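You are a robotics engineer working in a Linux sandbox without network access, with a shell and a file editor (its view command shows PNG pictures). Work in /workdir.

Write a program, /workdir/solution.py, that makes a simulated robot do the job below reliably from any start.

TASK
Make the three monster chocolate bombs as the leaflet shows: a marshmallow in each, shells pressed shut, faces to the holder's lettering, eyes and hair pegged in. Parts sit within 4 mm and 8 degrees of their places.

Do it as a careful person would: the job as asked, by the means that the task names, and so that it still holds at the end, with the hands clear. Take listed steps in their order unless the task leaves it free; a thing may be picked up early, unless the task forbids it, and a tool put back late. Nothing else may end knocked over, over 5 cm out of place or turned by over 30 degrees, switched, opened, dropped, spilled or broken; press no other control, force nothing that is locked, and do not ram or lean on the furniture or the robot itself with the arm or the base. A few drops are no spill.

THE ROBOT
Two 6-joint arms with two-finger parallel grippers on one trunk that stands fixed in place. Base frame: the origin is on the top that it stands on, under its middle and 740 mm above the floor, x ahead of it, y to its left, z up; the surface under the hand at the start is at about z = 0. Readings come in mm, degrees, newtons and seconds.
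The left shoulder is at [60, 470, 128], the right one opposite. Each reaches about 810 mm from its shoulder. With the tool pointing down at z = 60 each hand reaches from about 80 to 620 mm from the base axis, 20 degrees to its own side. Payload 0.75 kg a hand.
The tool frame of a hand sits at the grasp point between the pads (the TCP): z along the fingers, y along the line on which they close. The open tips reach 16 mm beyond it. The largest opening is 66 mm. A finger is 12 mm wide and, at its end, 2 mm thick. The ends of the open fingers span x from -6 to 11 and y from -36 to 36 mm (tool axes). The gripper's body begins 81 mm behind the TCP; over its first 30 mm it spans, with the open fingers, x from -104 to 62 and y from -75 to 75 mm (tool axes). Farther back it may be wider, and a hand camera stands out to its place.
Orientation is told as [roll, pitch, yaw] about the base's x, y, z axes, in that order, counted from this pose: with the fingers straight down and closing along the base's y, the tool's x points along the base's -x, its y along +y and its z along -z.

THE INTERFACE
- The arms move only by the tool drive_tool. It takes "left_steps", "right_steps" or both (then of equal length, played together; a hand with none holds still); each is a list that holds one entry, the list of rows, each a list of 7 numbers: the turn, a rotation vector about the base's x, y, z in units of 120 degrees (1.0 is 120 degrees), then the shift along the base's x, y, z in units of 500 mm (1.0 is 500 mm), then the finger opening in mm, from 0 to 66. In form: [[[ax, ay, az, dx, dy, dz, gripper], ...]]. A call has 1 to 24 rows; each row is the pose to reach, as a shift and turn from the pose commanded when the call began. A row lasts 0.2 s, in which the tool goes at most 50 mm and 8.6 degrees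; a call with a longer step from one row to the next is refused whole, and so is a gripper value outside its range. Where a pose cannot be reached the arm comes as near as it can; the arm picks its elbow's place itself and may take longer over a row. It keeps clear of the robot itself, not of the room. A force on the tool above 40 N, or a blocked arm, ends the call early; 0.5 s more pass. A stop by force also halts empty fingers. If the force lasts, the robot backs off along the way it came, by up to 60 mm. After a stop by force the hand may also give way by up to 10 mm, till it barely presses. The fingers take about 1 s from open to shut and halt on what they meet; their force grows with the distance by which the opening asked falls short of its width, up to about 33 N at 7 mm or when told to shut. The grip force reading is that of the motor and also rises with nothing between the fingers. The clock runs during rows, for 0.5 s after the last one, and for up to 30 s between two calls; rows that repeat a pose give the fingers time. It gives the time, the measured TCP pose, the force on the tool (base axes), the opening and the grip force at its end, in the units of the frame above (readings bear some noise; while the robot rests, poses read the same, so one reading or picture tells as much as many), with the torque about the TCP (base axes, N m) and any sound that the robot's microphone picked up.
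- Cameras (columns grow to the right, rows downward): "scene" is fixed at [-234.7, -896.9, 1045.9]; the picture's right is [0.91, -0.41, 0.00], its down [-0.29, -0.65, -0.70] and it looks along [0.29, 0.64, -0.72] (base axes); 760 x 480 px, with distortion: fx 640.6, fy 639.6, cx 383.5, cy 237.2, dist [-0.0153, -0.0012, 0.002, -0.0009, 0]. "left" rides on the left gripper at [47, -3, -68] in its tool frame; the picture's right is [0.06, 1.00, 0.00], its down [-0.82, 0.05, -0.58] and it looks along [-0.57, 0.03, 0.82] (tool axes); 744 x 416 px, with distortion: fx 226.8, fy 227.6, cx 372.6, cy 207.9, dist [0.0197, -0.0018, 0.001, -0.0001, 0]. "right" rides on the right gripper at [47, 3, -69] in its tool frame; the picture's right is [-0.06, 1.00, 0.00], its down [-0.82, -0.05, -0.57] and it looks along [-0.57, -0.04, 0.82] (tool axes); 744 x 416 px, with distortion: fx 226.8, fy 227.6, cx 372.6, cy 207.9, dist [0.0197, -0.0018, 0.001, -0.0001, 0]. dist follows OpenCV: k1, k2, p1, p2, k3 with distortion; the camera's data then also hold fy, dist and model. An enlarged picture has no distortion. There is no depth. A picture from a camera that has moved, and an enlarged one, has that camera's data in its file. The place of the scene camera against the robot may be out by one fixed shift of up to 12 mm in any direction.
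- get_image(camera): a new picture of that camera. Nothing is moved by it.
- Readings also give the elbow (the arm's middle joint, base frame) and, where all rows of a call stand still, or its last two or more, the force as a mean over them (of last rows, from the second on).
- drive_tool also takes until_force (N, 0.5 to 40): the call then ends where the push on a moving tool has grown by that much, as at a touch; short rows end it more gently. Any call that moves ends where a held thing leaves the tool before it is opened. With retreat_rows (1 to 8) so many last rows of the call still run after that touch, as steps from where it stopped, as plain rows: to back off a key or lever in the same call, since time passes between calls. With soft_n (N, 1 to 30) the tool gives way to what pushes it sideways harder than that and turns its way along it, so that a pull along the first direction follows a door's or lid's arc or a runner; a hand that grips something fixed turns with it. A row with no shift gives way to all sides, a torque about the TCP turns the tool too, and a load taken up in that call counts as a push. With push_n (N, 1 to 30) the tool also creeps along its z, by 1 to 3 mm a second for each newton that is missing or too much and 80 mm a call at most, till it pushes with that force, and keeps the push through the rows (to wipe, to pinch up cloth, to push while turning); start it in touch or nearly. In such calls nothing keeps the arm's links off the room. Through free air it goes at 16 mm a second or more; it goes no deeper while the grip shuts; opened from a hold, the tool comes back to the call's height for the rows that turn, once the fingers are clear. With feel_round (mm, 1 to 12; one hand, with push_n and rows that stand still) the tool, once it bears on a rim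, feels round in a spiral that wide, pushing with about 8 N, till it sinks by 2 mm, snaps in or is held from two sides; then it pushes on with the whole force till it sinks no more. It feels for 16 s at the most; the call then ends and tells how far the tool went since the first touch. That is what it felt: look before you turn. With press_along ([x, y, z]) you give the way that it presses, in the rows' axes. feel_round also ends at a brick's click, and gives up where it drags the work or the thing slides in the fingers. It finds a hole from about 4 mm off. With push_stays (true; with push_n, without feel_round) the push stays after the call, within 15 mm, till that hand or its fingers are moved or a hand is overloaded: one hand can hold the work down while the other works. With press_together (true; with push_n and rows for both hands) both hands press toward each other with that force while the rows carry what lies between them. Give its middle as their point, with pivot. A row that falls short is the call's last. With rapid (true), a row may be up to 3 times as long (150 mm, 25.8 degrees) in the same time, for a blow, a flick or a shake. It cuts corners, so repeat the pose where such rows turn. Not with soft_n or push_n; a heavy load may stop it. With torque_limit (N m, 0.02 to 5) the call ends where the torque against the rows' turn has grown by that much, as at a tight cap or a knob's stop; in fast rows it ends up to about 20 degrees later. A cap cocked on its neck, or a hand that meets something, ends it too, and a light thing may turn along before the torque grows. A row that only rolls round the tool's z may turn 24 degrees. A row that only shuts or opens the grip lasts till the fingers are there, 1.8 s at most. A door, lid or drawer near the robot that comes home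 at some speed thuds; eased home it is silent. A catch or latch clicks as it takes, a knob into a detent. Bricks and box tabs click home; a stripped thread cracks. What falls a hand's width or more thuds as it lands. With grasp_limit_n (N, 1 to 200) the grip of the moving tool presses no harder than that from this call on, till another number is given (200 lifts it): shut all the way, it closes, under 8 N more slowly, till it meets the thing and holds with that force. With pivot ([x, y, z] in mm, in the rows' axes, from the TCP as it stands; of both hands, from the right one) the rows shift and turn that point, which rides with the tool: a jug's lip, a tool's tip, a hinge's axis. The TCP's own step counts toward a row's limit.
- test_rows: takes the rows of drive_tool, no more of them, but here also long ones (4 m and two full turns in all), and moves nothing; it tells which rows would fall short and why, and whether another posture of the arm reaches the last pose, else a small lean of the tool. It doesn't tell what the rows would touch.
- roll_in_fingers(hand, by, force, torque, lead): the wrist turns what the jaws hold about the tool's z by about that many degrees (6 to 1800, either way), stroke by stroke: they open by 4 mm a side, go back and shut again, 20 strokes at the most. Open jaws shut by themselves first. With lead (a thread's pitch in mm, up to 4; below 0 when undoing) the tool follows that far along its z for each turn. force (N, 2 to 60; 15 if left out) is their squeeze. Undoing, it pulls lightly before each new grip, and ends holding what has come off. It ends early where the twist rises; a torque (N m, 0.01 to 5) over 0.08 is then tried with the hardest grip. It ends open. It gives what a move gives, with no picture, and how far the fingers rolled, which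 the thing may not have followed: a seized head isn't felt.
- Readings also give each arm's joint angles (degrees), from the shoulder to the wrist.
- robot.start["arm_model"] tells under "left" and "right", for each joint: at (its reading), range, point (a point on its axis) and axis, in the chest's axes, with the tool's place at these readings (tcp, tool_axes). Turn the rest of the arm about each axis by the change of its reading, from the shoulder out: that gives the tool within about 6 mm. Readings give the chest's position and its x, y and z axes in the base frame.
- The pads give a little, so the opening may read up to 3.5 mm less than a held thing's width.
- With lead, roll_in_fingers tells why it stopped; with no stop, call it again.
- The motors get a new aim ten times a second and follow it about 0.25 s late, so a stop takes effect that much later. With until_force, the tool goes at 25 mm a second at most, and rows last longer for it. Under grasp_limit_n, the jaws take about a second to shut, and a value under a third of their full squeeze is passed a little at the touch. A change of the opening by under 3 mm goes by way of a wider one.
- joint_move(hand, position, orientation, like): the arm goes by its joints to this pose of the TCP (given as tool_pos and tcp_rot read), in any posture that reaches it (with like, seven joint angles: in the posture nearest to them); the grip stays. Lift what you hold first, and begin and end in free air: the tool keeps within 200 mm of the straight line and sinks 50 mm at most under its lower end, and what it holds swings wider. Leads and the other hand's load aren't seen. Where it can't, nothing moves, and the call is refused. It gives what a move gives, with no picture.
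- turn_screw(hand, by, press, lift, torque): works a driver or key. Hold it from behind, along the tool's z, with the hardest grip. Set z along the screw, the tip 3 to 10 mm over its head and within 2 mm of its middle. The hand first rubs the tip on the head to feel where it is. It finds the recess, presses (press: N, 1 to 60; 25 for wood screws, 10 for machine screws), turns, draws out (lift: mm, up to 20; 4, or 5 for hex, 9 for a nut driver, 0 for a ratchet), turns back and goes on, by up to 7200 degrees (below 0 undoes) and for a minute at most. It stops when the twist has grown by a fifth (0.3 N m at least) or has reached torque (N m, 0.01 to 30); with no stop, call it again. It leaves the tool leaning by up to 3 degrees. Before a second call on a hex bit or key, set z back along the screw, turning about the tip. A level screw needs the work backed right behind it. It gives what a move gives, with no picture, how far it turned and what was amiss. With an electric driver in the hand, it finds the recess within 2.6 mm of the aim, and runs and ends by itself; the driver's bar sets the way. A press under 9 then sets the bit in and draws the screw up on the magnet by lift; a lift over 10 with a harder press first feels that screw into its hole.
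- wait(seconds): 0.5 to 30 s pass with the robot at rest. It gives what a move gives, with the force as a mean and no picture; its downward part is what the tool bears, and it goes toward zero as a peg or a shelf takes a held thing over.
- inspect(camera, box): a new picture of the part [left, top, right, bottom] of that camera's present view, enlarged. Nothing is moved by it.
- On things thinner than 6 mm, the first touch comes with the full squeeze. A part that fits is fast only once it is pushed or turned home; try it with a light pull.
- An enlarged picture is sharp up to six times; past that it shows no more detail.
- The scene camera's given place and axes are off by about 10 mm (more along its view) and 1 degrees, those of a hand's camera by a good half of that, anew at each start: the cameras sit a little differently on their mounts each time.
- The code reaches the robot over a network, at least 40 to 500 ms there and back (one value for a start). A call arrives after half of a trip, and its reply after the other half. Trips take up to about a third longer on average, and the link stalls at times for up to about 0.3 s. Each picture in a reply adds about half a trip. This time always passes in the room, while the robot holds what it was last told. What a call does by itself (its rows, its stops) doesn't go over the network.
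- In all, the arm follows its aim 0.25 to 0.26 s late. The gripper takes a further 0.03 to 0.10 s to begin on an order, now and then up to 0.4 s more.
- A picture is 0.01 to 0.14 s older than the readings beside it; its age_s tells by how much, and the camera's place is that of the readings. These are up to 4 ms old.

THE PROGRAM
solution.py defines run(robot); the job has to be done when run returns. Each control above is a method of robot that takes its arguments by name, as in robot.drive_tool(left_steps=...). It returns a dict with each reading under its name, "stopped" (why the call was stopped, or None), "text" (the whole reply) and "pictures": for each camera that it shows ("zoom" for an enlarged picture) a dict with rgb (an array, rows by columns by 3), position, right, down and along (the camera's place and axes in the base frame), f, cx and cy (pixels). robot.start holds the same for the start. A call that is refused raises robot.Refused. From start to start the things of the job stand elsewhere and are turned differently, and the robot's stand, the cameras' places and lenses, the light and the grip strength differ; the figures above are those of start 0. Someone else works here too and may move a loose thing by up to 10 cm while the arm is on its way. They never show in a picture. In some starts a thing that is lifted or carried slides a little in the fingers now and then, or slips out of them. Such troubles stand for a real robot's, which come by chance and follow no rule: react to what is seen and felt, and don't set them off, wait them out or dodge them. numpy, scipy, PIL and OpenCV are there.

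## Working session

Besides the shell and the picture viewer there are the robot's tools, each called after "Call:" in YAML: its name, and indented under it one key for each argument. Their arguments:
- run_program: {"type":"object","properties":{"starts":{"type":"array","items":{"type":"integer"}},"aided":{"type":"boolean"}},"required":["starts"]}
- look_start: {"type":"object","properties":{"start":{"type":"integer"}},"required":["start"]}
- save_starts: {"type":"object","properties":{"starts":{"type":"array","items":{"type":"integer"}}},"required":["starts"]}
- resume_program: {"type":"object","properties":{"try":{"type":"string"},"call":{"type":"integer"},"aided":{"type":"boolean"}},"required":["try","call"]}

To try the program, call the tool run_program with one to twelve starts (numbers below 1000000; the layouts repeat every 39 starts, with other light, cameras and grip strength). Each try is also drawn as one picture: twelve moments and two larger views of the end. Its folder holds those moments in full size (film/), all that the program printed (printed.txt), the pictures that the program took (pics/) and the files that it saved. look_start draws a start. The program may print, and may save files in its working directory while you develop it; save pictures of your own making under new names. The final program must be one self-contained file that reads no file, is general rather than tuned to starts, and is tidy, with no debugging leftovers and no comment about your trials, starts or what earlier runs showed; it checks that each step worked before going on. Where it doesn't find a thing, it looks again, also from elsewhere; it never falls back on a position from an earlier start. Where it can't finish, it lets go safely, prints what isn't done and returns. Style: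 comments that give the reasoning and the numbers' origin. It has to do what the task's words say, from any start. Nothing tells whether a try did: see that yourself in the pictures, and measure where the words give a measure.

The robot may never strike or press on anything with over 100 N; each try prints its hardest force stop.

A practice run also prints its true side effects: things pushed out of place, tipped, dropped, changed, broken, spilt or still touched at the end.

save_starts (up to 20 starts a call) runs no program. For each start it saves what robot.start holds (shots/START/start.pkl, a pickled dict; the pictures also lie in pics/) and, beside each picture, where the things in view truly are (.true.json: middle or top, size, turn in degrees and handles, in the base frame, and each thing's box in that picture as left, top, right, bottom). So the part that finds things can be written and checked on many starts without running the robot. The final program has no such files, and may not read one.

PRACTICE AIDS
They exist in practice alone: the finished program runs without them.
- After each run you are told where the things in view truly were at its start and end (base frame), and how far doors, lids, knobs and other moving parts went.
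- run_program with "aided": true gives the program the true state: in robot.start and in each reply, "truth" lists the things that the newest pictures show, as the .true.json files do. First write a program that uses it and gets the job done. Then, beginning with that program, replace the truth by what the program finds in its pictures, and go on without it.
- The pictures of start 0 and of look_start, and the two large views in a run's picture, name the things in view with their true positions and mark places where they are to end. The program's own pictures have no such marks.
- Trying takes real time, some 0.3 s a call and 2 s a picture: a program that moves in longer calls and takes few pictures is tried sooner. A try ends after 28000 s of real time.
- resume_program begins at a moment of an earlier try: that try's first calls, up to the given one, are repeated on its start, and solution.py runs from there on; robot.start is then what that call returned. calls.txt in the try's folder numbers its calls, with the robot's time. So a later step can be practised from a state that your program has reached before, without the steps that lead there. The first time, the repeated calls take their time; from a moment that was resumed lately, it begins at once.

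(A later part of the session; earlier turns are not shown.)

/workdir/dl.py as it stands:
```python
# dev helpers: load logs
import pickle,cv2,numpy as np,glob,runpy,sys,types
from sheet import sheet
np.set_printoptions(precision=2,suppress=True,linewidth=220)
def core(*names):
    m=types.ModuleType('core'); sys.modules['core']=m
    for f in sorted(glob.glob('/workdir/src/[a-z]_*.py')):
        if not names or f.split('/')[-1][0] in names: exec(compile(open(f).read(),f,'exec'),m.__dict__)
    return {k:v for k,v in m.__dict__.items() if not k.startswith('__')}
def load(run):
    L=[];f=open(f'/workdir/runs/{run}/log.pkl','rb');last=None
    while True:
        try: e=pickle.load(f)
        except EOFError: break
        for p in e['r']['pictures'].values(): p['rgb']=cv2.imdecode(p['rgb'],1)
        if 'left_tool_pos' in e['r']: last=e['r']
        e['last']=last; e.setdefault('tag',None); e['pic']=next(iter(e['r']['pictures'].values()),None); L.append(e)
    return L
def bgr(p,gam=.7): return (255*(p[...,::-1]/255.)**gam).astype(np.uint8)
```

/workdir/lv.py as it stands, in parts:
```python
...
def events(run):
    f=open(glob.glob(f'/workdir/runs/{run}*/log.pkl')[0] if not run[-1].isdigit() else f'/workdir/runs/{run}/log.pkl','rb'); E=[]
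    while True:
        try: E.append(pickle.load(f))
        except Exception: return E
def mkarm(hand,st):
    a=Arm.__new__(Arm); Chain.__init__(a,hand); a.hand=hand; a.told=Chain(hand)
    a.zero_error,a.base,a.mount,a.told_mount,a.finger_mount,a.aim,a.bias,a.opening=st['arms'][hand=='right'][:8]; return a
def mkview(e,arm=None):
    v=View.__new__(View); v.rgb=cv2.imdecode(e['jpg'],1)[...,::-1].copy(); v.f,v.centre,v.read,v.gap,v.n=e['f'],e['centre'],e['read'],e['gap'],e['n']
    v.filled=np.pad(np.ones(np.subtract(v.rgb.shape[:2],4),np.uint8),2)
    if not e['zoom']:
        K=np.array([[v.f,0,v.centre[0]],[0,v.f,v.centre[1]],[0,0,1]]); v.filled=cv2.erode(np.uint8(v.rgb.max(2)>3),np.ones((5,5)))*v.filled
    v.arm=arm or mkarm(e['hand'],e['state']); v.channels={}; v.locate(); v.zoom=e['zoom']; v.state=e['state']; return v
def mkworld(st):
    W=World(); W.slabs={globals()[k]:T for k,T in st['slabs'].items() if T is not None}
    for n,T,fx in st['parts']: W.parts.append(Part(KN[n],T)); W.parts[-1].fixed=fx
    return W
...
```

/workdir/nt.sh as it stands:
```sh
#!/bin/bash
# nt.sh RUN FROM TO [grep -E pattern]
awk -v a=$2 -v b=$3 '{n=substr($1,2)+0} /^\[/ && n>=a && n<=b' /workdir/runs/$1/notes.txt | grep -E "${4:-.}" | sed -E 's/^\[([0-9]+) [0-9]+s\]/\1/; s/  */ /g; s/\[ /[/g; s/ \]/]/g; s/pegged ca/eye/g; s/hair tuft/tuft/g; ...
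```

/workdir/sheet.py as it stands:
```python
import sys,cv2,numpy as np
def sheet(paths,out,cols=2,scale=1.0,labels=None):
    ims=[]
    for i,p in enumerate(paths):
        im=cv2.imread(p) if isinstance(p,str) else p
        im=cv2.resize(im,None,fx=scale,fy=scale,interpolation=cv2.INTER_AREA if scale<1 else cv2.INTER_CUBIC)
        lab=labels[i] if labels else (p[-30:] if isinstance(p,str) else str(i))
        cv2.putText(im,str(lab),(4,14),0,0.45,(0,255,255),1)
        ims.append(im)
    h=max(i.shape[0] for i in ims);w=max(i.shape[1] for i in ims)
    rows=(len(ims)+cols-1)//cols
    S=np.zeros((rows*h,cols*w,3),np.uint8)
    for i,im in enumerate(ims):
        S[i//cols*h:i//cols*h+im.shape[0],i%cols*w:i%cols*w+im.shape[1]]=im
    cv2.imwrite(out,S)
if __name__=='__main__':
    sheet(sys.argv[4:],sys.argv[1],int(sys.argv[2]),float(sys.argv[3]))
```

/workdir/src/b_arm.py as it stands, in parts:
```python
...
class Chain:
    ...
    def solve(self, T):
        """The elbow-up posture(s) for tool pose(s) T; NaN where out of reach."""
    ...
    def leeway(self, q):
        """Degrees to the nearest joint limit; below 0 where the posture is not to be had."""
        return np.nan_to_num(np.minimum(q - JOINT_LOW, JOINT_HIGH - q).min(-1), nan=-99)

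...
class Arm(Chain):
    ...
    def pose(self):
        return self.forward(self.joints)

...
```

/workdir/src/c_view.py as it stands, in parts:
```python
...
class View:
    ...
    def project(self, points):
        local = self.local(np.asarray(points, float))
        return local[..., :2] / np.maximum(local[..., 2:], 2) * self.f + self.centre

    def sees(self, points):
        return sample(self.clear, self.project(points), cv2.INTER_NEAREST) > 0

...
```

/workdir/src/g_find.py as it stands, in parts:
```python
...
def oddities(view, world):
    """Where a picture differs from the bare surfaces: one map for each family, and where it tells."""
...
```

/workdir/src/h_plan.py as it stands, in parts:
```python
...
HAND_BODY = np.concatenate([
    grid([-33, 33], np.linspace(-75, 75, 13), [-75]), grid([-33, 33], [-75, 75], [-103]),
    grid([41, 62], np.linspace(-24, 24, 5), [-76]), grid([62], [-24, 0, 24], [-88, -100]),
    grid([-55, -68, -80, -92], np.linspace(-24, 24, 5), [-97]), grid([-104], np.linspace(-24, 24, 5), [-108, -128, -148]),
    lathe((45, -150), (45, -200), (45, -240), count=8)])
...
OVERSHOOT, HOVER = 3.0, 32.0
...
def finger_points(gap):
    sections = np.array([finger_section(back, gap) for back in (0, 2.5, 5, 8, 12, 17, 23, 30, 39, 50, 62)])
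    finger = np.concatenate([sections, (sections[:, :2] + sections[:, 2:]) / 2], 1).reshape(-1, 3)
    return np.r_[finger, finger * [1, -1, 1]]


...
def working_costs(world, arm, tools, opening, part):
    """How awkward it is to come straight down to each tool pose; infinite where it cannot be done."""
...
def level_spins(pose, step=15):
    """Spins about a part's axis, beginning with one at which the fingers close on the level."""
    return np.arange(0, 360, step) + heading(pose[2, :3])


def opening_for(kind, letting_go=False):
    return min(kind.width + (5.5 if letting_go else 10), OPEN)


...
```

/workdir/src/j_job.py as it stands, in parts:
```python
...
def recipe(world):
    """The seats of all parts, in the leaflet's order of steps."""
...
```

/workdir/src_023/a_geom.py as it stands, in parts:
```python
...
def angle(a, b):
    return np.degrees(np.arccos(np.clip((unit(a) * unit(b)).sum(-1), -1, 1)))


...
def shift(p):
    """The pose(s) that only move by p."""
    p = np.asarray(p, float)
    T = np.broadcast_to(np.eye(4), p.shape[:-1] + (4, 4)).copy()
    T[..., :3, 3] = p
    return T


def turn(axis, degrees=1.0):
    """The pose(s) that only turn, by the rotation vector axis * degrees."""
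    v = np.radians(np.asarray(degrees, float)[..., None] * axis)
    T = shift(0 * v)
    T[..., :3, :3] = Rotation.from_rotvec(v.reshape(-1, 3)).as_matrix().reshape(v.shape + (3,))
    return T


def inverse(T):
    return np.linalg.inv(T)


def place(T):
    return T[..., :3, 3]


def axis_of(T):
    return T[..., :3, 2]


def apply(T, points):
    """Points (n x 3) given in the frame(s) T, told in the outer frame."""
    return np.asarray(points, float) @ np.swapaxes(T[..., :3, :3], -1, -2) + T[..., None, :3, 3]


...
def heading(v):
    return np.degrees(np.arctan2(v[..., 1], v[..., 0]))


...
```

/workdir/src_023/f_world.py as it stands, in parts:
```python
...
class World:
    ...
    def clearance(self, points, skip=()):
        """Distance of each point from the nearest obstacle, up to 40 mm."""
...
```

View /workdir/runs/027_start7/film.png

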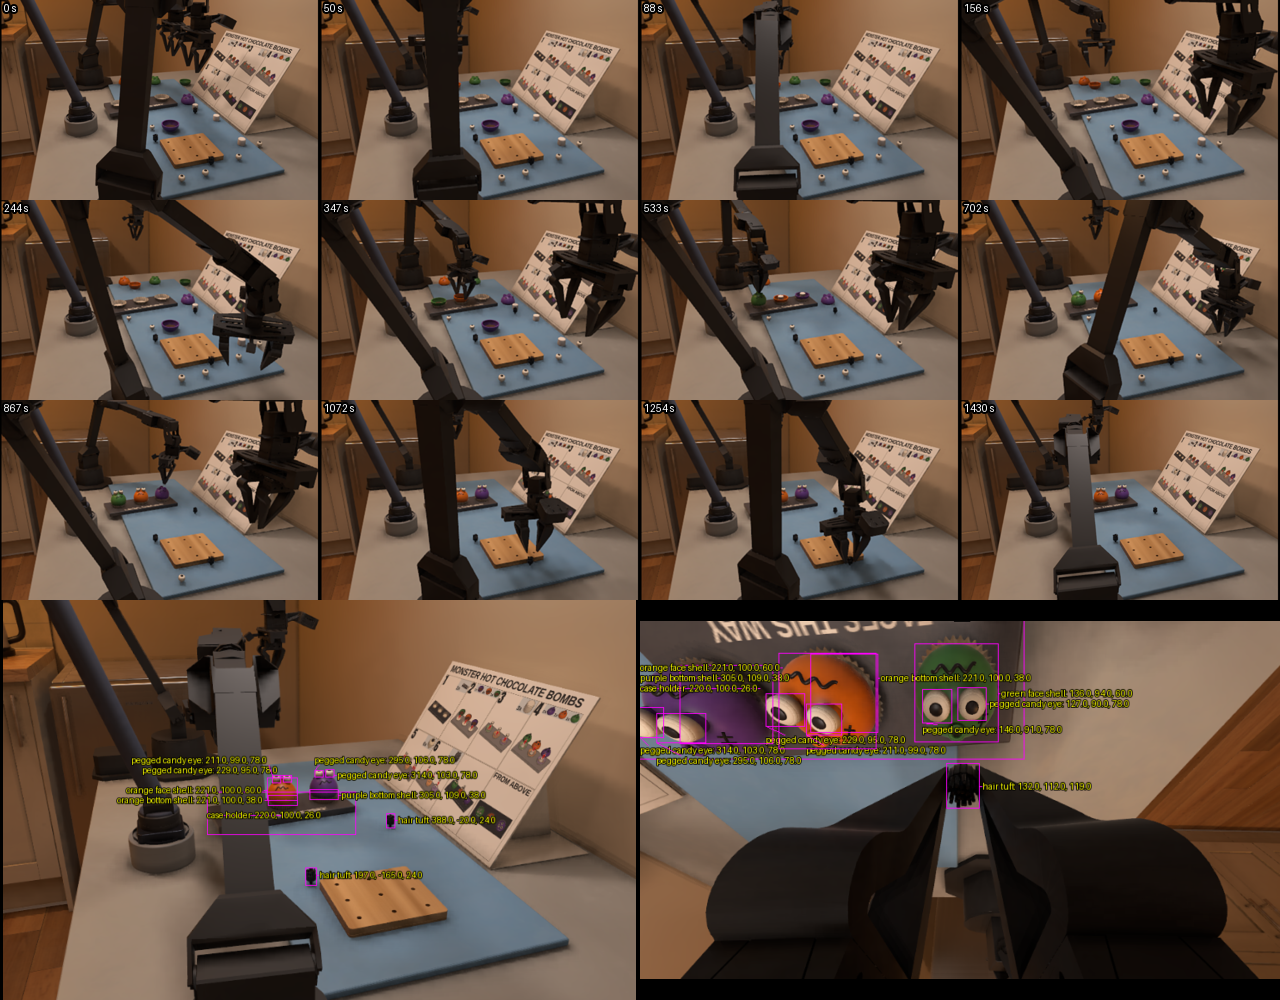

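```bash
cd /workdir; W=210 ./nt.sh 027_start7 480 570; cat lv.py | head -80
```

```text
481 truth eye[315 103 78] t0 y-169; eye[261 94 118] t1 y144; pB[306 108 38] t0 y-5; mm[306 106 45] t0 y-37;
481 hold eye 0.88 ok gap 13.5 moved [0.1 -0.2 -0.8 0.8 0.2 -0.2] [264.9 97.4 107.4] tilt 1.6@-99 yaw -117
481 base pF 0.88 ok moved [0.1 0 -1.8 -0.6 -0.4 0.5] [309.4 112 48.2] tilt 0.7@122 yaw -98
484 descend 3 miss [0.3 0.2 1.6] rot 0.9 F [-3 -10 -2]
489 bear 6 miss [-0.1 0.1 0.6] gap 13.5 0>-4.9/2 0>0.1/0 3>-0.2/4 6>-0.2/7 0>0.0/6 
492 truth eye[314 103 78] t0 y-169; eye[295 106 78] t0 y140; pB[305 109 38] t0 y-5; mm[306 106 45] t0 y-37;
492 covered eye True
492 PLAN tuft [303 -308 24] tilt 0 cost 1.7 right lean 7 to goal [139.3 109.8 69.5] tilt 0.7@136 yaw -87 2.5s
494 truth tuft[297 -312 24] t0 y76;
494 follow tuft 0.6 ok moved [0 -0 -1 0 -0.1 0] [303.3 -308 12.1] tilt 0.1@141 yaw -0
497 descend 3 miss [-0.6 0.1 0.1] rot 0.9 F [1 0 1]
498 grip 13.6
501 truth gB[136 94 38] t0 y129; mm[134 94 45] t0 y-67; eye[146 91 78] t0 y119; tuft[138 110 119] t1 y77; eye[127 90 78] t0 y92;
501 hold tuft 0.77 ok gap 13.6 moved [-0.2 1.5 -2.2 3.4 -0.5 0] [141.7 114.9 106] tilt 3.2@-108 yaw 1
501 base gF 0.88 ok moved [-0.7 0.5 -1 0.2 0.4 0.2] [139.5 97 49] tilt 0.5@-23 yaw -87
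501 TROUBLE the hand finds no room for its work on the tuft
501 DO put_back
502 grip 13.6
507 descend 3 miss [-0.2 -0.6 -0.3] rot 0.5 F [1 0 3]
511 truth tuft[296 -312 24] t0 y76;
511 id dark [303 -308 21] 1 tuft/46:0.51 tuft/97:0.49 tuft/0:0.38
513 truth tuft[296 -312 24] t0 y76;
513 id dark [303 -308 21] 2 tuft/180:0.38 tuft/0:0.36 tuft/54:0.34
515 truth tuft[296 -312 24] t0 y76;
515 id dark [303 -308 21] 3 tuft/0:0.44 tuft/180:0.42 tuft/52:0.35
521 spots dark[304 -307]0.98 dark[127 36]0.82 white[192 62]0.57 white[63 -96]0.53 white[180 92]0.47 white[102 13]0.43 white[125 -221]0.43 white[24 -305]0.37
523 truth tuft[296 -312 24] t0 y76;
523 id dark [304 -308 21] 1 tuft/71:0.66 tuft/0:0.63 tuft/180:0.35
525 truth tuft[296 -312 24] t0 y76;
525 id dark [304 -308 21] 2 tuft/0:0.61 tuft/85:0.33 tuft/180:0.30
525 -> tuft [302.2 -307.5 24.1] tilt 0.4@120 yaw -1
525 spots dark[127 36]0.82 white[192 62]0.57 white[63 -96]0.53 white[180 92]0.47 white[125 -221]0.43 white[102 13]0.43 white[24 -305]0.37
525 PLAN tuft [302 -307 24] tilt 0 cost 1.8 right lean 8 to goal [138.9 110.1 69.4] tilt 0.5@-23 yaw -87 2.5s
528 truth tuft[296 -312 24] t0 y76;
528 follow tuft 0.67 ok moved [0.7 -1.3 -1.4 -0 0.2 -0] [302.9 -308.8 11.3] tilt 0.3@95 yaw -1
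531 descend 3 miss [1 -0.2 1.2] rot 0.4 F [-0 0 2]
532 grip 13.3
536 truth gB[136 94 38] t0 y129; mm[134 94 45] t0 y-67; eye[146 91 78] t0 y119; tuft[134 116 120] t2 y-98; eye[127 90 78] t0 y92;
536 hold tuft 0.75 ok gap 13.3 moved [-0.3 0.9 0.8 3.2 -0.4 0] [137.9 120.2 109.2] tilt 3.9@-98 yaw -175
536 base gF 0.88 ok moved [0.1 -0.2 -1.1 0.2 0.5 -0] [139.5 96.8 48.9] tilt 0.6@-18 yaw -87
536 TROUBLE the hand finds no room for its work on the tuft
536 DO put_back
537 grip 13.3
543 descend 3 miss [-0.4 -0.1 -0.3] rot 0.2 F [1 -0 2]
547 truth tuft[295 -312 24] t0 y77;
547 id dark [303 -309 20] 1 tuft/0:0.69 tuft/87:0.60 tuft/65:0.58
549 truth tuft[295 -312 24] t0 y77;
549 id dark [303 -309 20] 2 tuft/0:0.62 tuft/180:0.39 tuft/53:0.34
549 -> tuft [300.8 -307.7 24.4] tilt 0.2@-35 yaw -6
549 PLAN tuft [301 -308 24] tilt 0 cost 4.9 right lean 7 to goal [139 109.9 69.3] tilt 0.6@-18 yaw -87 2.6s
551 truth tuft[295 -312 24] t0 y77;
551 follow tuft 0.67 ok moved [0.7 -0.6 -1.4 0.1 -0.1 -0] [301.4 -308.3 11.7] tilt 0.1@-85 yaw -6
554 descend 3 miss [0.6 -0.2 -0.2] rot 0.4 F [-0 1 2]
555 grip 13.9
559 truth gB[136 94 38] t0 y129; mm[134 94 45] t0 y-67; eye[146 91 78] t0 y119; tuft[132 112 118] t1 y-94; eye[127 90 78] t0 y92;
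559 hold tuft 0.74 ok gap 13.8 moved [-0.2 1 0.2 3.8 -0.1 -0] [136 115.8 107] tilt 3.9@-91 yaw -176
559 base gF 0.89 ok moved [-0 -0.1 -0.9 0.2 0.5 -0] [139.5 96.6 49.1] tilt 0.5@-21 yaw -87
559 TROUBLE the hand finds no room for its work on the tuft
559 DO put_back
560 grip 13.8
567 descend 4 miss [-0 -0.1 0.2] rot 0.6 F [1 1 7] 0>-0.1/7
# log viewer: python3 lv.py RUN n1 n2 ...   (overlays of the fits made on the views numbered so)
from dl import *
globals().update(core())
KN={k.name:k for k in KINDS+OVERTURNED}
def events(run):
    f=open(glob.glob(f'/workdir/runs/{run}*/log.pkl')[0] if not run[-1].isdigit() else f'/workdir/runs/{run}/log.pkl','rb'); E=[]
    while True:
        try: E.append(pickle.load(f))
        except Exception: return E
def mkarm(hand,st):
    a=Arm.__new__(Arm); Chain.__init__(a,hand); a.hand=hand; a.told=Chain(hand)
    a.zero_error,a.base,a.mount,a.told_mount,a.finger_mount,a.aim,a.bias,a.opening=st['arms'][hand=='right'][:8]; return a
def mkview(e,arm=None):
    v=View.__new__(View); v.rgb=cv2.imdecode(e['jpg'],1)[...,::-1].copy(); v.f,v.centre,v.read,v.gap,v.n=e['f'],e['centre'],e['read'],e['gap'],e['n']
    v.filled=np.pad(np.ones(np.subtract(v.rgb.shape[:2],4),np.uint8),2)
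    if not e['zoom']:
        K=np.array([[v.f,0,v.centre[0]],[0,v.f,v.centre[1]],[0,0,1]]); v.filled=cv2.erode(np.uint8(v.rgb.max(2)>3),np.ones((5,5)))*v.filled
    v.arm=arm or mkarm(e['hand'],e['state']); v.channels={}; v.locate(); v.zoom=e['zoom']; v.state=e['state']; return v
def mkworld(st):
    W=World(); W.slabs={globals()[k]:T for k,T in st['slabs'].items() if T is not None}
    for n,T,fx in st['parts']: W.parts.append(Part(KN[n],T)); W.parts[-1].fixed=fx
    return W
def overlay(v,items,gam=.7,mask=True):
    im=bgr(v.rgb,gam).copy()
    if mask: im[v.clear==0,0]=np.minimum(im[v.clear==0,0].astype(int)+30,255)
    for sh,T in items:
        for e in sh.edges(v,T,.8):
            for p,w in zip(v.project(apply(T,e.points)),e.weights/np.maximum(e.worth,1e-3)*(abs(e.misfit(T))<.3)): cv2.circle(im,tuple((p*16).astype(int)),22,(0,255,0) if w>.5 else (0,0,255),-1,cv2.LINE_AA,4)
    return im
def show(run,ns,out='v/s1.png',cols=3,scale=.7):
    E=events(run); ims=[]; lab=[]
    for e in E:
        if e['what']=='view' and e['n'] in ns:
            it=[(KN[x['kind']].shape if x['kind'] in KN else globals()[x['kind']],x['pose']) for x in E if x.get('view')==e['n']]+[(KN[x['result'][0][1]].shape,x['result'][0][2]) for x in E if x['what']=='identify' and x['views'][-1]==e['n'] and x['result']]
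            ims.append(overlay(mkview(e),it)); lab.append(e['n'])
    sheet(ims,out,cols,scale,lab)
if __name__=='__main__': show(sys.argv[1],list(map(int,sys.argv[2:])))
```

```bash
cd /workdir; W=260 ./nt.sh 027_start6 0 800 "spots| id |->|DO|calib" | cut -c1-250 | head -90
```

```text
83 calibrated [array([-0.82, -0.13, -0.11, 2.35, 0.22, -1.62]), array([-0.11, -0.15, 0.09, 0.33, -0.53, 0.54])] [291.3 7.7 24] tilt 0.0@0 yaw -90 [301.4 7.4 12] tilt 0.0@0 yaw 0 [274.5 -239.8 25] tilt 0.0@0 yaw -0 [557 7.5 135.9] tilt 61.0@-180 yaw 0
83 spots g[478 352]0.92 g[193 114]0.40 p[238 282]0.98 p[151 206]0.45 o[112 329]0.95 o[348 310]0.81 dark[144 -70]0.99 dark[157 -257]0.98 dark[114 -229]0.97 white[448 -286]0.98 white[197 -350]0.97 white[379 -15]0.91 white[419 -208]0.81 white[330 -153]0
85 id g [193 115 21] 1 gB/1:0.80 gB/1:0.80 gF/23:0.26
85 -> gB [195.3 109.7 23.2] tilt 0.6@68 yaw 3
87 id p [151 207 21] 1 pB/0:0.81 pB/0:0.78 pB/51:0.56
87 -> pB [148.8 204.8 22.8] tilt 0.4@-115 yaw -120
89 id p [239 283 21] 1 pF/2:0.78
89 -> pF [238.5 283.2 28.4] tilt 2.4@-95 yaw 110
91 id o [349 311 21] 1 oB/1:0.75 oB/1:0.75 oB/0:0.69
93 id o [349 311 21] 2 oB/1:0.73 oB/1:0.73 oB/1:0.72
93 -> oB [343.6 310.1 23.7] tilt 0.6@156 yaw 4
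95 id g [478 353 9] 1 gF/26:0.84
95 -> gF [477.6 353.9 25.3] tilt 26.1@-1 yaw -29
97 id o [112 329 9] 1 oF/9:0.81
97 -> oF [110.6 330 19] tilt 9.1@-177 yaw -9
99 id white [106 -34 9] 1 eye/0:0.79 eye/121:0.78 eye/69:0.51
101 id white [106 -34 9] 2 eye/0:0.78 eye/56:0.32 eye/119:0.27
101 -> eye [109.9 -33.6 8.6] tilt 0.4@-123 yaw 6
103 id dark [144 -70 21] 1 tuft/0:0.67 tuft/63:0.59 tuft/82:0.59
105 id dark [144 -70 21] 2 tuft/0:0.69 tuft/180:0.51
105 -> tuft [144.8 -69.8 23.5] tilt 0.3@-122 yaw 5
107 id white [380 -15 21] 1 mm/0:0.97 mm/102:0.73 eye/91:0.34
107 -> mm [377 -15.7 22] tilt 0.1@-92 yaw -2
109 id white [330 -153 21] 1 eye/0:0.88 eye/122:0.77 eye/84:0.75
112 id white [330 -153 21] 2 eye/0:0.84 eye/123:0.49 eye/89:0.42
112 -> eye [328.6 -151.2 21.1] tilt 0.1@-133 yaw 23
114 id white [383 -269 21] 1 eye/0:0.84 eye/120:0.77 eye/97:0.50
116 id white [383 -269 21] 2 eye/0:0.86 eye/122:0.28 eye/53:0.27
116 -> eye [379.8 -269.6 21] tilt 0.3@119 yaw 1
118 id white [449 -286 21] 1 mm/0:0.95 mm/87:0.68 eye/92:0.34
118 -> mm [445 -287.5 22.1] tilt 0.0@169 yaw 2
120 id white [419 -208 21] 1 eye/0:0.81 eye/78:0.81 eye/119:0.71
122 id white [419 -208 21] 2 eye/0:0.84 eye/118:0.45 eye/180:0.27
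122 -> eye [416.7 -207.9 21.3] tilt 0.3@92 yaw 17
124 id white [327 -338 21] 1 eye/77:0.90 eye/0:0.87 eye/120:0.79
126 id white [327 -338 21] 2 eye/0:0.84 eye/58:0.36 eye/180:0.25
126 -> eye [324.9 -337.9 20.9] tilt 0.3@92 yaw -1
128 id white [197 -350 21] 1 mm/0:0.95 mm/86:0.68 eye/120:0.51
128 -> mm [196.4 -349.9 21.6] tilt 0.1@160 yaw -1
130 id dark [157 -258 21] 1 tuft/0:0.72 tuft/90:0.53 tuft/180:0.48
130 -> tuft [155.9 -256.8 23.3] tilt 0.3@92 yaw -12
132 id dark [114 -230 9] 1 tuft/0:0.57 tuft/82:0.57 tuft/51:0.52
135 id dark [114 -230 9] 2 tuft/0:0.67 tuft/180:0.51 tuft/51:0.40
135 -> tuft [114.9 -228.5 11.7] tilt 0.1@-4 yaw -6
135 spots
454 DO search_all
488 spots dark[580 -132]0.80 dark[581 145]0.79 white[21 -182]0.70
490 id white [22 -182 9] 1 mm/0:0.00 mm/90:0.00 eye/0:0.00
492 id white [22 -182 9] 2 mm/0:0.00 mm/90:0.00 eye/0:0.00
492 spots dark[580 -132]0.80 dark[581 145]0.79 white[21 -182]0.70
492 DO search_all
527 spots dark[584 -151]0.66 white[94 -1]0.49 white[312 52]0.46 white[23 -115]0.39 white[267 -104]0.38 white[117 -23]0.37
530 id white [94 -1 9] 1 mm/0:0.00 mm/90:0.00 eye/0:0.00
532 id white [94 -1 9] 2 mm/90:0.08 eye/123:0.08 mm/0:0.04
532 spots dark[584 -151]0.66 white[94 -1]0.49 white[312 52]0.46 white[23 -115]0.39 white[267 -104]0.38 white[117 -23]0.37
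534 id white [312 52 33] 1 mm/92:0.27 eye/123:0.26 eye/90:0.22
536 id white [312 52 33] 2 mm/89:0.21 eye/128:0.17 mm/0:0.16
536 spots dark[584 -151]0.66 white[94 -1]0.49 white[312 52]0.46 white[23 -115]0.39 white[267 -104]0.38 white[117 -23]0.37
538 id white [24 -115 9] 1 mm/0:0.00 mm/90:0.00 eye/0:0.00
541 id white [24 -115 9] 2 mm/0:0.00 mm/90:0.00 eye/0:0.00
541 spots dark[584 -151]0.66 white[94 -1]0.49 white[312 52]0.46 white[23 -115]0.39 white[267 -104]0.38 white[117 -23]0.37
543 id white [267 -104 33] 1 eye/130:0.52 eye/98:0.51 eye/0:0.39
545 id white [267 -104 33] 2 eye/122:0.27 mm/86:0.24 eye/51:0.24
545 spots dark[584 -151]0.66 white[94 -1]0.49 white[312 52]0.46 white[23 -115]0.39 white[267 -104]0.38 white[117 -23]0.37
547 id white [118 -23 9] 1 eye/121:0.18 mm/88:0.16 eye/100:0.13
550 id white [118 -23 9] 2 eye/124:0.18 mm/87:0.17 eye/82:0.12
550 spots dark[584 -151]0.66 white[94 -1]0.49 white[312 52]0.46 white[23 -115]0.39 white[267 -104]0.38 white[117 -23]0.37
550 DO search_all
583 spots
583 DO search_all
617 spots dark[581 -131]0.79 dark[581 144]0.79 white[21 -183]0.70
619 id white [22 -183 9] 1 mm/0:0.00 mm/90:0.00 eye/0:0.00
621 id white [22 -183 9] 2 mm/0:0.00 mm/90:0.00 eye/0:0.00
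621 spots dark[581 -131]0.79 dark[581 144]0.79 white[21 -183]0.70
621 DO search_all
656 spots dark[584 -149]0.68 white[94 2]0.48 white[24 -127]0.39 white[118 -21]0.38
659 id white [94 2 9] 1 mm/0:0.00 mm/90:0.00 eye/0:0.00
661 id white [94 2 9] 2 mm/91:0.08 eye/124:0.08 mm/0:0.04
661 spots dark[584 -149]0.68 white[94 2]0.48 white[24 -127]0.39 white[118 -21]0.38
663 id white [24 -127 9] 1 mm/0:0.00 mm/90:0.00 eye/0:0.00
666 id white [24 -127 9] 2 mm/0:0.00 mm/90:0.00 eye/0:0.00
666 spots dark[584 -149]0.68 white[94 2]0.48 white[24 -127]0.39 white[118 -21]0.38
668 id white [119 -21 9] 1 mm/81:0.24 eye/124:0.24 eye/66:0.21
671 id white [119 -21 9] 2 eye/83:0.26 mm/83:0.23 eye/122:0.20
671 spots dark[584 -149]0.68 white[94 2]0.48 white[24 -127]0.39 white[118 -21]0.38
753 DO straighten
753 DO recheck
765 DO recheck
767 DO straighten
767 DO recheck
```

```bash
cd /workdir; cat dl.py | head -40; cat > t54.py <<'E'
from lv import *
E=events('027_start6')
st=[e for e in E if e['what']=='plan'][0]['state']
W=mkworld(st); W.parts=[]
arms={h:mkarm(h,st) for h in ('left','right')}
views=[mkview(e,arms[e['hand']]) for e in E if e['what']=='view' and not e['zoom'] and e['n']<=83]
print(len(views))
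P=np.array([321,-238,30.])
ims=[];lab=[]
for v in views:
    p=v.project(P[None])[0]
    if v.sees(P[None])[0] and angle(place(v.pose)-P,Z)<62:
        maps,tells=oddities(v,W)
        x,y=p.astype(int); r=30
        def crop(im): return cv2.resize(cv2.getRectSubPix(im,(2*r,2*r),(float(x),float(y))),None,fx=3,fy=3,interpolation=cv2.INTER_NEAREST)
        ims.append(np.hstack([crop(bgr(v.rgb,1)),crop(cv2.cvtColor(np.uint8(maps['white']*255),8)),crop(cv2.cvtColor(np.uint8(maps['dark']*255),8))])); lab.append(v.n)
        print(v.n, angle(place(v.pose)-P,Z).round(), v.rgb[y,x], v.rgb[y,x+12], v.rgb[y+12,x])
sheet(ims,'v/s1.png',2,1,lab)
E
python3 t54.py
```

```text
# dev helpers: load logs
import pickle,cv2,numpy as np,glob,runpy,sys,types
from sheet import sheet
np.set_printoptions(precision=2,suppress=True,linewidth=220)
def core(*names):
    m=types.ModuleType('core'); sys.modules['core']=m
    for f in sorted(glob.glob('/workdir/src/[a-z]_*.py')):
        if not names or f.split('/')[-1][0] in names: exec(compile(open(f).read(),f,'exec'),m.__dict__)
    return {k:v for k,v in m.__dict__.items() if not k.startswith('__')}
def load(run):
    L=[];f=open(f'/workdir/runs/{run}/log.pkl','rb');last=None
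    while True:
        try: e=pickle.load(f)
        except EOFError: break
        for p in e['r']['pictures'].values(): p['rgb']=cv2.imdecode(p['rgb'],1)
        if 'left_tool_pos' in e['r']: last=e['r']
        e['last']=last; e.setdefault('tag',None); e['pic']=next(iter(e['r']['pictures'].values()),None); L.append(e)
    return L
def bgr(p,gam=.7): return (255*(p[...,::-1]/255.)**gam).astype(np.uint8)
28
3 53.0 [212 173 140] [187 139  99] [205 140  84]
9 61.0 [196 157 124] [119 124 130] [198 137  90]
38 40.0 [224 196 174] [132  88  53] [169 116  72]
48 17.0 [80 63 53] [156 106  71] [174 121  79]
54 28.0 [191 160 140] [132  87  54] [184 157 138]
68 46.0 [192 156 122] [159 107  68] [173 118  77]
71 59.0 [235 197 161] [212 143  86] [218 148  89]
80 55.0 [228 185 150] [196 130  78] [203 136  81]
```

View /workdir/v/s1.png

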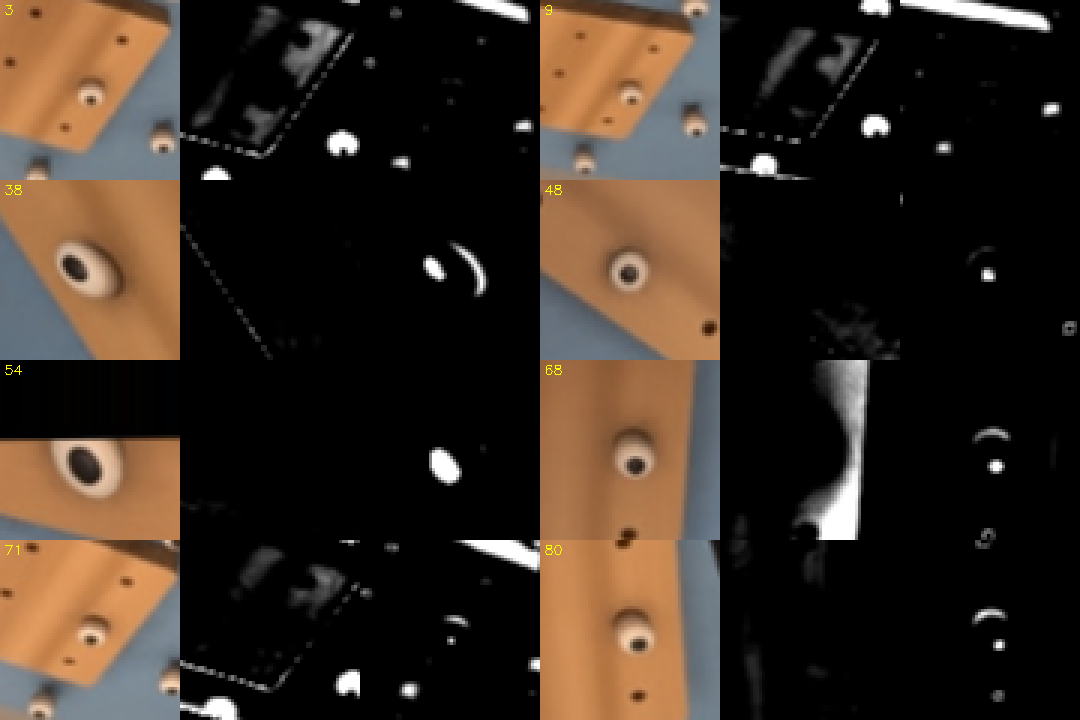

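```bash
cd /workdir; cat > t55.py <<'E'
from lv import *
def probe(run,n,kindname,hand,seatno):
    E=events(run)
    e=[e for e in E if e['what']=='view' and e['n']==n][0]; st=e['state']
    W=mkworld(st); arm=mkarm(hand,st); arm.read=e['read']
    seats=recipe(W)
    for s,i in zip(seats,st['seats']): s.part=None if i is None else W.parts[i]
    part=W.parts[st['held'][0]]; part.hold=st['held'][1]
    h=[x for x in E if x['what']=='hold' and x['view']==n][0]
    v=mkview(e,arm)
    for name,hold in (('planned',part.hold),('seen',inverse(v.tool)@h['pose'])):
        seat=seats[seatno]
        spins = level_spins(seat.pose, 7.5) + 90 - heading(hold[1, :3])
        tools=seat.pose@turn(Z,spins)@inverse(hold)
        print(name, 'lean',angle(axis_of(tools[0]),-Z).round(1))
        for T,c in zip(tools,working_costs(W,arm,tools,opening_for(part.kind,True),part)):
            q0,q1=arm.solve(T),arm.solve(shift(HOVER*Z)@T)
            room=np.min([W.clearance(apply(T,finger_points(opening_for(part.kind,True)))+up*Z,[part]).min() for up in (0,7)])
            body=W.clearance(apply(T,HAND_BODY),[part]).min()
            if room>-.5: print(round(heading(T[:3,0])), round(c,1), 'room %.1f body %.0f'%(room,body), arm.leeway(q0).round(),arm.leeway(q1).round(), q1.round())
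if __name__=='__main__': probe('027_start7',501,'tuft','right',15)
E
python3 t55.py; python3 - <<'E'
import json,glob
for f in sorted(glob.glob('/workdir/shots/*/pics/*scene.true.json'),key=lambda f:int(f.split('/')[3])):
    t=json.load(open(f)); t=t if isinstance(t,list) else t.get('things',t)
    print(f.split('/')[3],[(x['name'][:9],[round(c) for c in x['centre']]) for x in t if 'centre' in x and x['centre'][2]>25.2 and 'holder' not in x['name'] and 'shell' not in x['name']],end='; ')
E
```

```text
planned lean 8.4
-96 3.2 room 1.1 body 40 17.0 9.0 [82. 48. 34.  0. 91. -2.]
-89 2.3 room 1.7 body 40 16.0 8.0 [82. 49. 33.  1. 91. -9.]
-81 2.8 room 1.5 body 40 16.0 7.0 [ 81.  49.  32.   2.  92. -17.]
-74 5.3 room 0.4 body 40 15.0 6.0 [ 81.  50.  31.   3.  93. -25.]
76 inf room -0.5 body 40 -99.0 -99.0 [  82.   nan   nan -179.  172.    7.]
84 inf room 1.2 body 40 -99.0 -99.0 [  83.   nan   nan -172.  172.    7.]
91 inf room 2.6 body 40 -99.0 -99.0 [  83.   nan   nan -165.  172.    7.]
99 inf room 1.9 body 40 -99.0 -99.0 [  83.   nan   nan -158.  172.    6.]
106 inf room 0.5 body 40 -99.0 -99.0 [  84.   nan   nan -152.  172.    6.]
seen lean 5.2
-104 inf room -0.4 body 40 7.0 -99.0 [ 82.  nan  nan   2. 176.   8.]
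-96 inf room 0.6 body 40 6.0 -99.0 [ 82.  nan  nan  10. 176.   9.]
-89 inf room 2.1 body 40 5.0 -99.0 [ 82.  nan  nan  19. 176.   9.]
-81 inf room 1.3 body 40 4.0 -99.0 [ 82.  nan  nan  27. 176.  10.]
-74 inf room 0.3 body 40 3.0 -99.0 [ 81.  nan  nan  36. 176.  11.]
76 inf room 0.6 body 40 -99.0 -99.0 [  83.   nan   nan -168.  175.   19.]
84 inf room 2.2 body 40 -99.0 -99.0 [  83.   nan   nan -161.  175.   18.]
91 inf room 3.3 body 40 -99.0 -99.0 [  83.   nan   nan -155.  175.   17.]
99 inf room 2.4 body 40 -99.0 -99.0 [  83.   nan   nan -148.  175.   17.]
106 inf room 1.3 body 40 -99.0 -99.0 [  83.   nan   nan -141.  175.   16.]
114 inf room -0.3 body 40 -99.0 -99.0 [  83.   nan   nan -135.  175.   15.]
0 []; 1 []; 2 []; 3 []; 4 []; 5 []; 6 [('pegged ca', [321, -238, 26])]; 7 []; 8 []; 9 []; 10 []; 11 []; 12 []; 13 []; 14 []; 15 []; 16 []; 17 []; 18 []; 19 []; 20 []; 21 []; 22 []; 23 []; 24 []; 25 []; 26 []; 27 []; 28 []; 29 []; 30 []; 31 []; 32 []; 33 []; 34 []; 35 []; 36 []; 37 []; 38 []; 
```

```bash
cd /workdir; W=200 ./nt.sh 027_start14 298 372 | grep -v "^[0-9]* spots" | head -70; echo; W=200 ./nt.sh 027_start7 150 175
```

```text
299 TEXT ['heard: snap']
299 bear 12 miss [-0 -0.8 1.2] gap 1 0>0.2/2 0>-1.2/2 SNAP
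300 PLAN oF [210 394 29] tilt 0 cost 0.4 left lean 8 to goal [291.5 10.1 50] tilt 0.1@41 yaw -180 0.2s
302 truth
302 follow oF 0.86 ok moved [0.5 -0.3 0.1 -1.2 -0.2 -0] [210.1 393.7 17.7] tilt 1.4@93 yaw -128
305 descend 3 miss [-0.5 0.2 -1.2] rot 0.1 F [1 -1 2]
306 grip 53.5
308 STOPPED stopped in row 11 (left hand): the held thing left the tool; the commanded pose is now the measured one
308 TROUBLE stopped in row 11 (left hand): the held thing left the tool; the commanded pose is now the measured one
308 DO put_back
309 grip 0.2
312 truth
312 id o [343 212 21] 1 oF/42:0.00 oF^/143:0.00 oF^/180:0.00
314 truth
314 id o [343 212 21] 2 oF/43:0.00 oF^/143:0.00 oF^/180:0.00
322 truth
322 id o [281 328 21] 1 oF/0:0.88 oF^/174:0.24 oF^/148:0.18
322 -> oF [281.8 327.6 30.1] tilt 0.1@-38 yaw -145
322 PLAN oF [282 328 30] tilt 0 cost 0.2 left lean 0 to goal [291.5 10.1 50] tilt 0.1@41 yaw -180 0.3s
324 truth
324 follow oF 0.86 ok moved [0.1 0 -0.2 -0.7 0.2 -0.2] [281.9 327.6 18.2] tilt 0.6@63 yaw -145
329 descend 5 miss [1.6 -0.7 0.4] rot 1.3 F [-1 -1 8] 0>-0.0/8
330 grip 54.0
331 STOPPED stopped in row 6 (left hand): the held thing left the tool; the commanded pose is now the measured one
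331 TROUBLE stopped in row 6 (left hand): the held thing left the tool; the commanded pose is now the measured one
331 DO put_back
332 grip 0.1
335 truth
335 id o [283 328 21] 1 oF/1:0.85 oF^/171:0.27 oF^/153:0.19
335 -> oF [267.5 319.6 30] tilt 0.8@64 yaw -144
335 PLAN oF [267 320 30] tilt 1 cost 0.2 left lean 1 to goal [291.5 10.1 50] tilt 0.1@41 yaw -180 0.3s
337 truth
337 follow oF 0.83 ok moved [-0.2 0.2 0.7 0.1 -0.2 0.2] [267.2 319.6 19] tilt 0.7@78 yaw -144
340 descend 3 miss [0.4 0.1 0.4] rot 0.4 F [0 -1 2]
341 grip 52.5
344 truth oB[290 7 38] t0 y-172; mm[290 7 45] t0 y-111;
344 hold oF 0.69 ok gap 52.5 moved [0.1 0.7 -1.2 1 -0.3 -0.3] [283.6 -20.4 81.9] tilt 1.1@-109 yaw -180
344 base oB 0.82 ok moved [0.2 -0.1 1.5 0.1 -0 0] [291.7 10 27.8] tilt 0.1@-107 yaw -180
347 descend 3 miss [-0.1 -0.4 0] rot 1.2 F [3 -4 0]
350 bear 6 miss [-0.5 0.3 -3.4] gap 52.5 0>0.4/4 0>3.3/7 0>0.1/5 
353 truth oB[290 6 38] t0 y-172; mm[290 7 45] t0 y-111;
353 follow oF 0.78 ok moved [0.7 -0.2 -0.6 0.3 0.5 -1.3] [292.4 9.8 50.1] tilt 0.6@-35 yaw 179
355 truth oB[290 6 38] t0 y-172; mm[290 7 45] t0 y-111;
355 follow oF 0.77 ok moved [-0.1 -0.1 0 -0.2 0 -0] [292.3 9.6 50.1] tilt 0.6@-19 yaw 179
361 descend 6 miss [0.8 0.2 2.7] rot 0.4 F [-3 6 -0]
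362 TEXT ['heard: snap']
362 bear 12 miss [0.2 -0 0.5] gap 1.4 0>-0.5/4 SNAP
363 PLAN pF [124 207 25] tilt 26 cost 1.4 left lean 34 to goal [293.8 -73 49.5] tilt 0.1@117 yaw -180 0.2s
365 truth
365 follow pF 0.82 ok moved [-0.5 0.8 0.6 1 -1.7 0.4] [129.1 207.2 14.8] tilt 28.1@179 yaw -97
368 descend 3 miss [0.3 0.4 -0.2] rot 0.5 F [-0 -0 1]
369 grip 52.8

151 follow gB 0.9 ok moved [1.4 1 -0.4 -0.2 0.7 -0] [140.2 96.1 25.9] tilt 0.7@13 yaw -85
151 PLAN oB [244 308 23] tilt 0 cost 0 left lean 0 to goal [223.5 102.8 26.3] tilt 0.0@0 yaw -85 0.2s
153 truth oB[243 305 24] t0 y-175;
153 follow oB 0.93 ok moved [1.1 -0 0.2 1.1 -0.5 0] [245.3 308 11.8] tilt 1.1@-116 yaw -147
156 descend 3 miss [0.7 -0.3 1.3] rot 0.7 F [0 -0 1]
157 grip 53.8
160 truth oB[175 98 67] t1 y-179;
160 hold oB 0.58 ok gap 53.8 first 0.57 moved [-4.4 -0.8 -0.9 0.3 3.8 -0.5] [176.9 100.7 54] tilt 3.5@-10 yaw -151
160 TROUBLE the oB is not in the fingers as it was
160 DO put_back
161 grip 53.8
166 descend 3 miss [0.3 -0.4 -0.4] rot 0.3 F [-0 0 1]
170 truth oB[242 306 24] t0 y-175;
170 id o [245 308 20] 1 oB/0:0.82 oB/0:0.81 oB^/167:0.69
170 -> oB [243.8 308.9 23.2] tilt 0.5@-156 yaw 110
170 PLAN oB [244 309 23] tilt 0 cost 0 left lean 0 to goal [223.5 102.8 26.3] tilt 0.0@0 yaw -85 0.2s
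173 truth oB[242 306 24] t0 y-175;
173 follow oB 0.93 ok moved [-0.3 0 0.2 -1 -0.2 -0] [243.6 309 11.9] tilt 1.0@129 yaw 110
```

```bash
cd /workdir; W=200 ./nt.sh 027_start18 535 640 | grep -v "^[0-9]* spots"
```

```text
535 truth eye[286 -88 78] t0 y-141; eye[285 -70 78] t0 y-76; pB[290 -79 38] t0 y-90; mm[290 -78 45] t180 y160;
535 covered eye True
535 PLAN tuft [408 -259 20] tilt 87 cost 11.1 right lean 12 via [172.1 -78.1 19.4] tilt 90.0@90 yaw 90 3.5s
538 truth tuft[402 -260 19] t90 y-103; tuft[423 -278 24] t0 y22;
538 follow tuft 0.48 ok moved [-1 1.1 -2.1 0.1 -0.5 6.1] [417.9 -261.3 16.9] tilt 87.9@171 yaw -171
541 descend 3 miss [-0.4 0.6 0.5] rot 0.2 F [-1 1 5]
542 grip 13.3
545 truth tuft[176 -36 50] t88 y-177;
545 hold tuft 0.43 ok gap 13.3 first 0.37 moved [-0 1.2 -1.3 3.4 -0 -0.2] [172.2 -53 46.5] tilt 86.5@90 yaw 106
545 TROUBLE the tuft is not in the fingers as it was
545 DO put_back
546 grip 13.3
551 descend 3 miss [0.3 0.6 0.1] rot 0.3 F [-2 -1 3]
555 truth tuft[401 -264 19] t90 y-100; tuft[423 -278 24] t0 y22;
555 id dark [407 -259 19] 1 tuft/49:0.47 tuft/92:0.42 tuft/180:0.35
557 truth tuft[401 -264 19] t90 y-100; tuft[423 -278 24] t0 y22;
557 id dark [407 -259 19] 2 tuft/89:0.71 tuft/56:0.38
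557 -> tuft [399.9 -262.1 20.4] tilt 89.1@-10 yaw -88
557 PLAN tuft [400 -262 20] tilt 89 cost 8.3 right lean 8 via [179.1 50.2 19.4] tilt 90.0@135 yaw 135 3.5s
559 truth tuft[401 -264 19] t90 y-100; tuft[423 -278 24] t0 y22;
559 follow tuft 0.74 ok moved [0.8 0 -2.5 -0.5 -2.7 -0.1] [389.6 -260.2 17.7] tilt 86.4@-10 yaw -59
562 descend 3 miss [0.3 0.2 0.7] rot 0.6 F [0 -1 1]
563 grip 13.5
567 truth tuft[167 69 52] t93 y42;
567 hold tuft 0.81 ok gap 13.5 moved [0.3 -0.1 0.7 0.3 0.2 1.3] [170.2 61.8 49.9] tilt 89.2@137 yaw 55
570 descend 3 miss [-0.2 0.2 -0.9] rot 0.2 F [-1 -2 1]
573 truth tuft[178 55 19] t90 y43;
573 follow tuft 0.72 ok moved [1.8 -2.3 -2.9 2 2 -0.6] [180.9 47.9 16.5] tilt 87.2@134 yaw 135
573 PLAN tuft [173 56 17] tilt 87 cost 9.2 left lean 3 via [418.7 348.9 19.4] tilt 90.0@90 yaw 90 3.5s
576 truth tuft[178 55 19] t90 y43;
576 follow tuft 0.75 ok moved [1.5 -1.2 1.4 -2.8 -2.7 -0.7] [182.4 46.8 17.9] tilt 91.0@134 yaw -48
579 descend 3 miss [0.2 0.2 -0.6] rot 0.4 F [0 0 1]
580 grip 13.6
583 truth tuft[424 338 47] t89 y1;
583 hold tuft 0.77 ok gap 13.6 moved [0.5 -1.1 -0.6 -2.3 -0 -0.2] [418.6 327.6 45] tilt 92.7@90 yaw -68
586 descend 3 miss [0.2 -0.9 0.2] rot 0.5 F [1 1 1]
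589 truth tuft[424 361 19] t90 y0;
589 follow tuft 0.8 ok moved [-1 1.3 -2 -3.2 -0 -0.2] [417.6 350.2 17.3] tilt 93.2@90 yaw -90
589 PLAN tuft [418 361 17] tilt 93 cost 9.9 left lean 3 via [418.7 348.9 19.4] tilt 90.0@90 yaw 90 3.6s
592 truth tuft[424 361 19] t90 y0;
592 follow tuft 0.6 ok moved [-0.8 1.1 3.4 3.6 -0 -0.4] [416.9 351.3 20.7] tilt 89.6@89 yaw 87
595 descend 3 miss [-0.2 0.5 0.7] rot 1.1 F [0 -1 -0]
596 grip 13.9
599 truth tuft[425 378 45] t91 y0;
599 hold tuft 0.77 ok gap 13.9 moved [0.2 -0.5 -0.4 1.5 -0 1.3] [418.3 369.4 46.3] tilt 88.6@91 yaw 62
604 descend 5 miss [-0.8 0.3 -1.3] rot 0.4 F [0 0 7] 0>-0.0/7
607 truth tuft[425 358 19] t90 y0;
607 follow tuft 0.67 ok moved [-0.7 0.5 -0.2 1.3 0 -0.8] [418 349.4 19.2] tilt 88.7@89 yaw 90
607 PLAN tuft [418 361 19] tilt 89 cost 3.9 left lean 51 to goal [299.9 95.5 68.8] tilt 0.4@-41 yaw -180 2.1s
610 truth tuft[425 358 19] t90 y0;
610 follow tuft 0.67 ok moved [1.4 -0.6 -0.6 1.3 -0.1 2.1] [419.4 348.8 18.6] tilt 87.4@91 yaw 90
613 descend 3 miss [0.6 0.5 -0.1] rot 0.4 F [-3 0 1]
614 grip 13.7
618 truth gB[291 94 38] t0 y-35; eye[287 103 78] t0 y39; eye[287 85 78] t0 y152; tuft[350 98 117] t3 y151; mm[292 93 45] t0 y-24;
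618 hold tuft 0.72 ok gap 13.7 moved [-0.6 -0 -0.2 -0.4 2.7 0.1] [344.9 99.5 105.7] tilt 2.6@-5 yaw -176
618 base gF 0.61 ok moved [-0.3 -0.2 -1.1 1 1.3 -1.5] [286.4 95.3 48.6] tilt 1.6@-38 yaw 179
620 descend 2 miss [-0 -0.6 -0.6] rot 1 F [1 -2 0]
627 bear 6 miss [0.8 1.1 -1] gap 13.7 0>1.9/4 0>1.9/3 0>2.6/1 3>0.2/2 3>1.1/4 6>0.8/8 0>0.2/4 
630 truth gB[291 94 38] t0 y-35; eye[287 103 78] t0 y39; eye[287 84 78] t0 y152; tuft[304 93 81] t0 y153; mm[292 93 45] t0 y-24;
630 covered tuft True
630 PLAN tuft [419 -276 24] tilt 0 cost 0.1 right lean 0 to goal [299.7 9.4 70.2] tilt 1.2@79 yaw -179 0.9s
633 truth tuft[423 -278 24] t0 y22;
633 follow tuft 0.64 ok moved [2.3 0.3 0.2 -0 0.1 -0] [421.4 -275.4 12.4] tilt 0.1@77 yaw -4
636 descend 3 miss [0.4 -0.6 -0.4] rot 0.4 F [1 0 2]
637 grip 13.5
640 truth mm[291 7 45] t0 y31; oB[290 7 38] t0 y12; eye[286 16 78] t0 y-15; eye[286 -3 78] t0 y175; tuft[322 10 121] t1 y50;
640 hold tuft 0.79 ok gap 13.5 moved [1 0.1 -0.1 0.2 -2.2 -0] [318.4 11.6 109.4] tilt 2.3@165 yaw 24
640 base oF 0.78 ok moved [-0.6 -0.1 -1.3 -0.3 -0.7 0.3] [285.9 8.7 49.6] tilt 0.8@157 yaw -179
```

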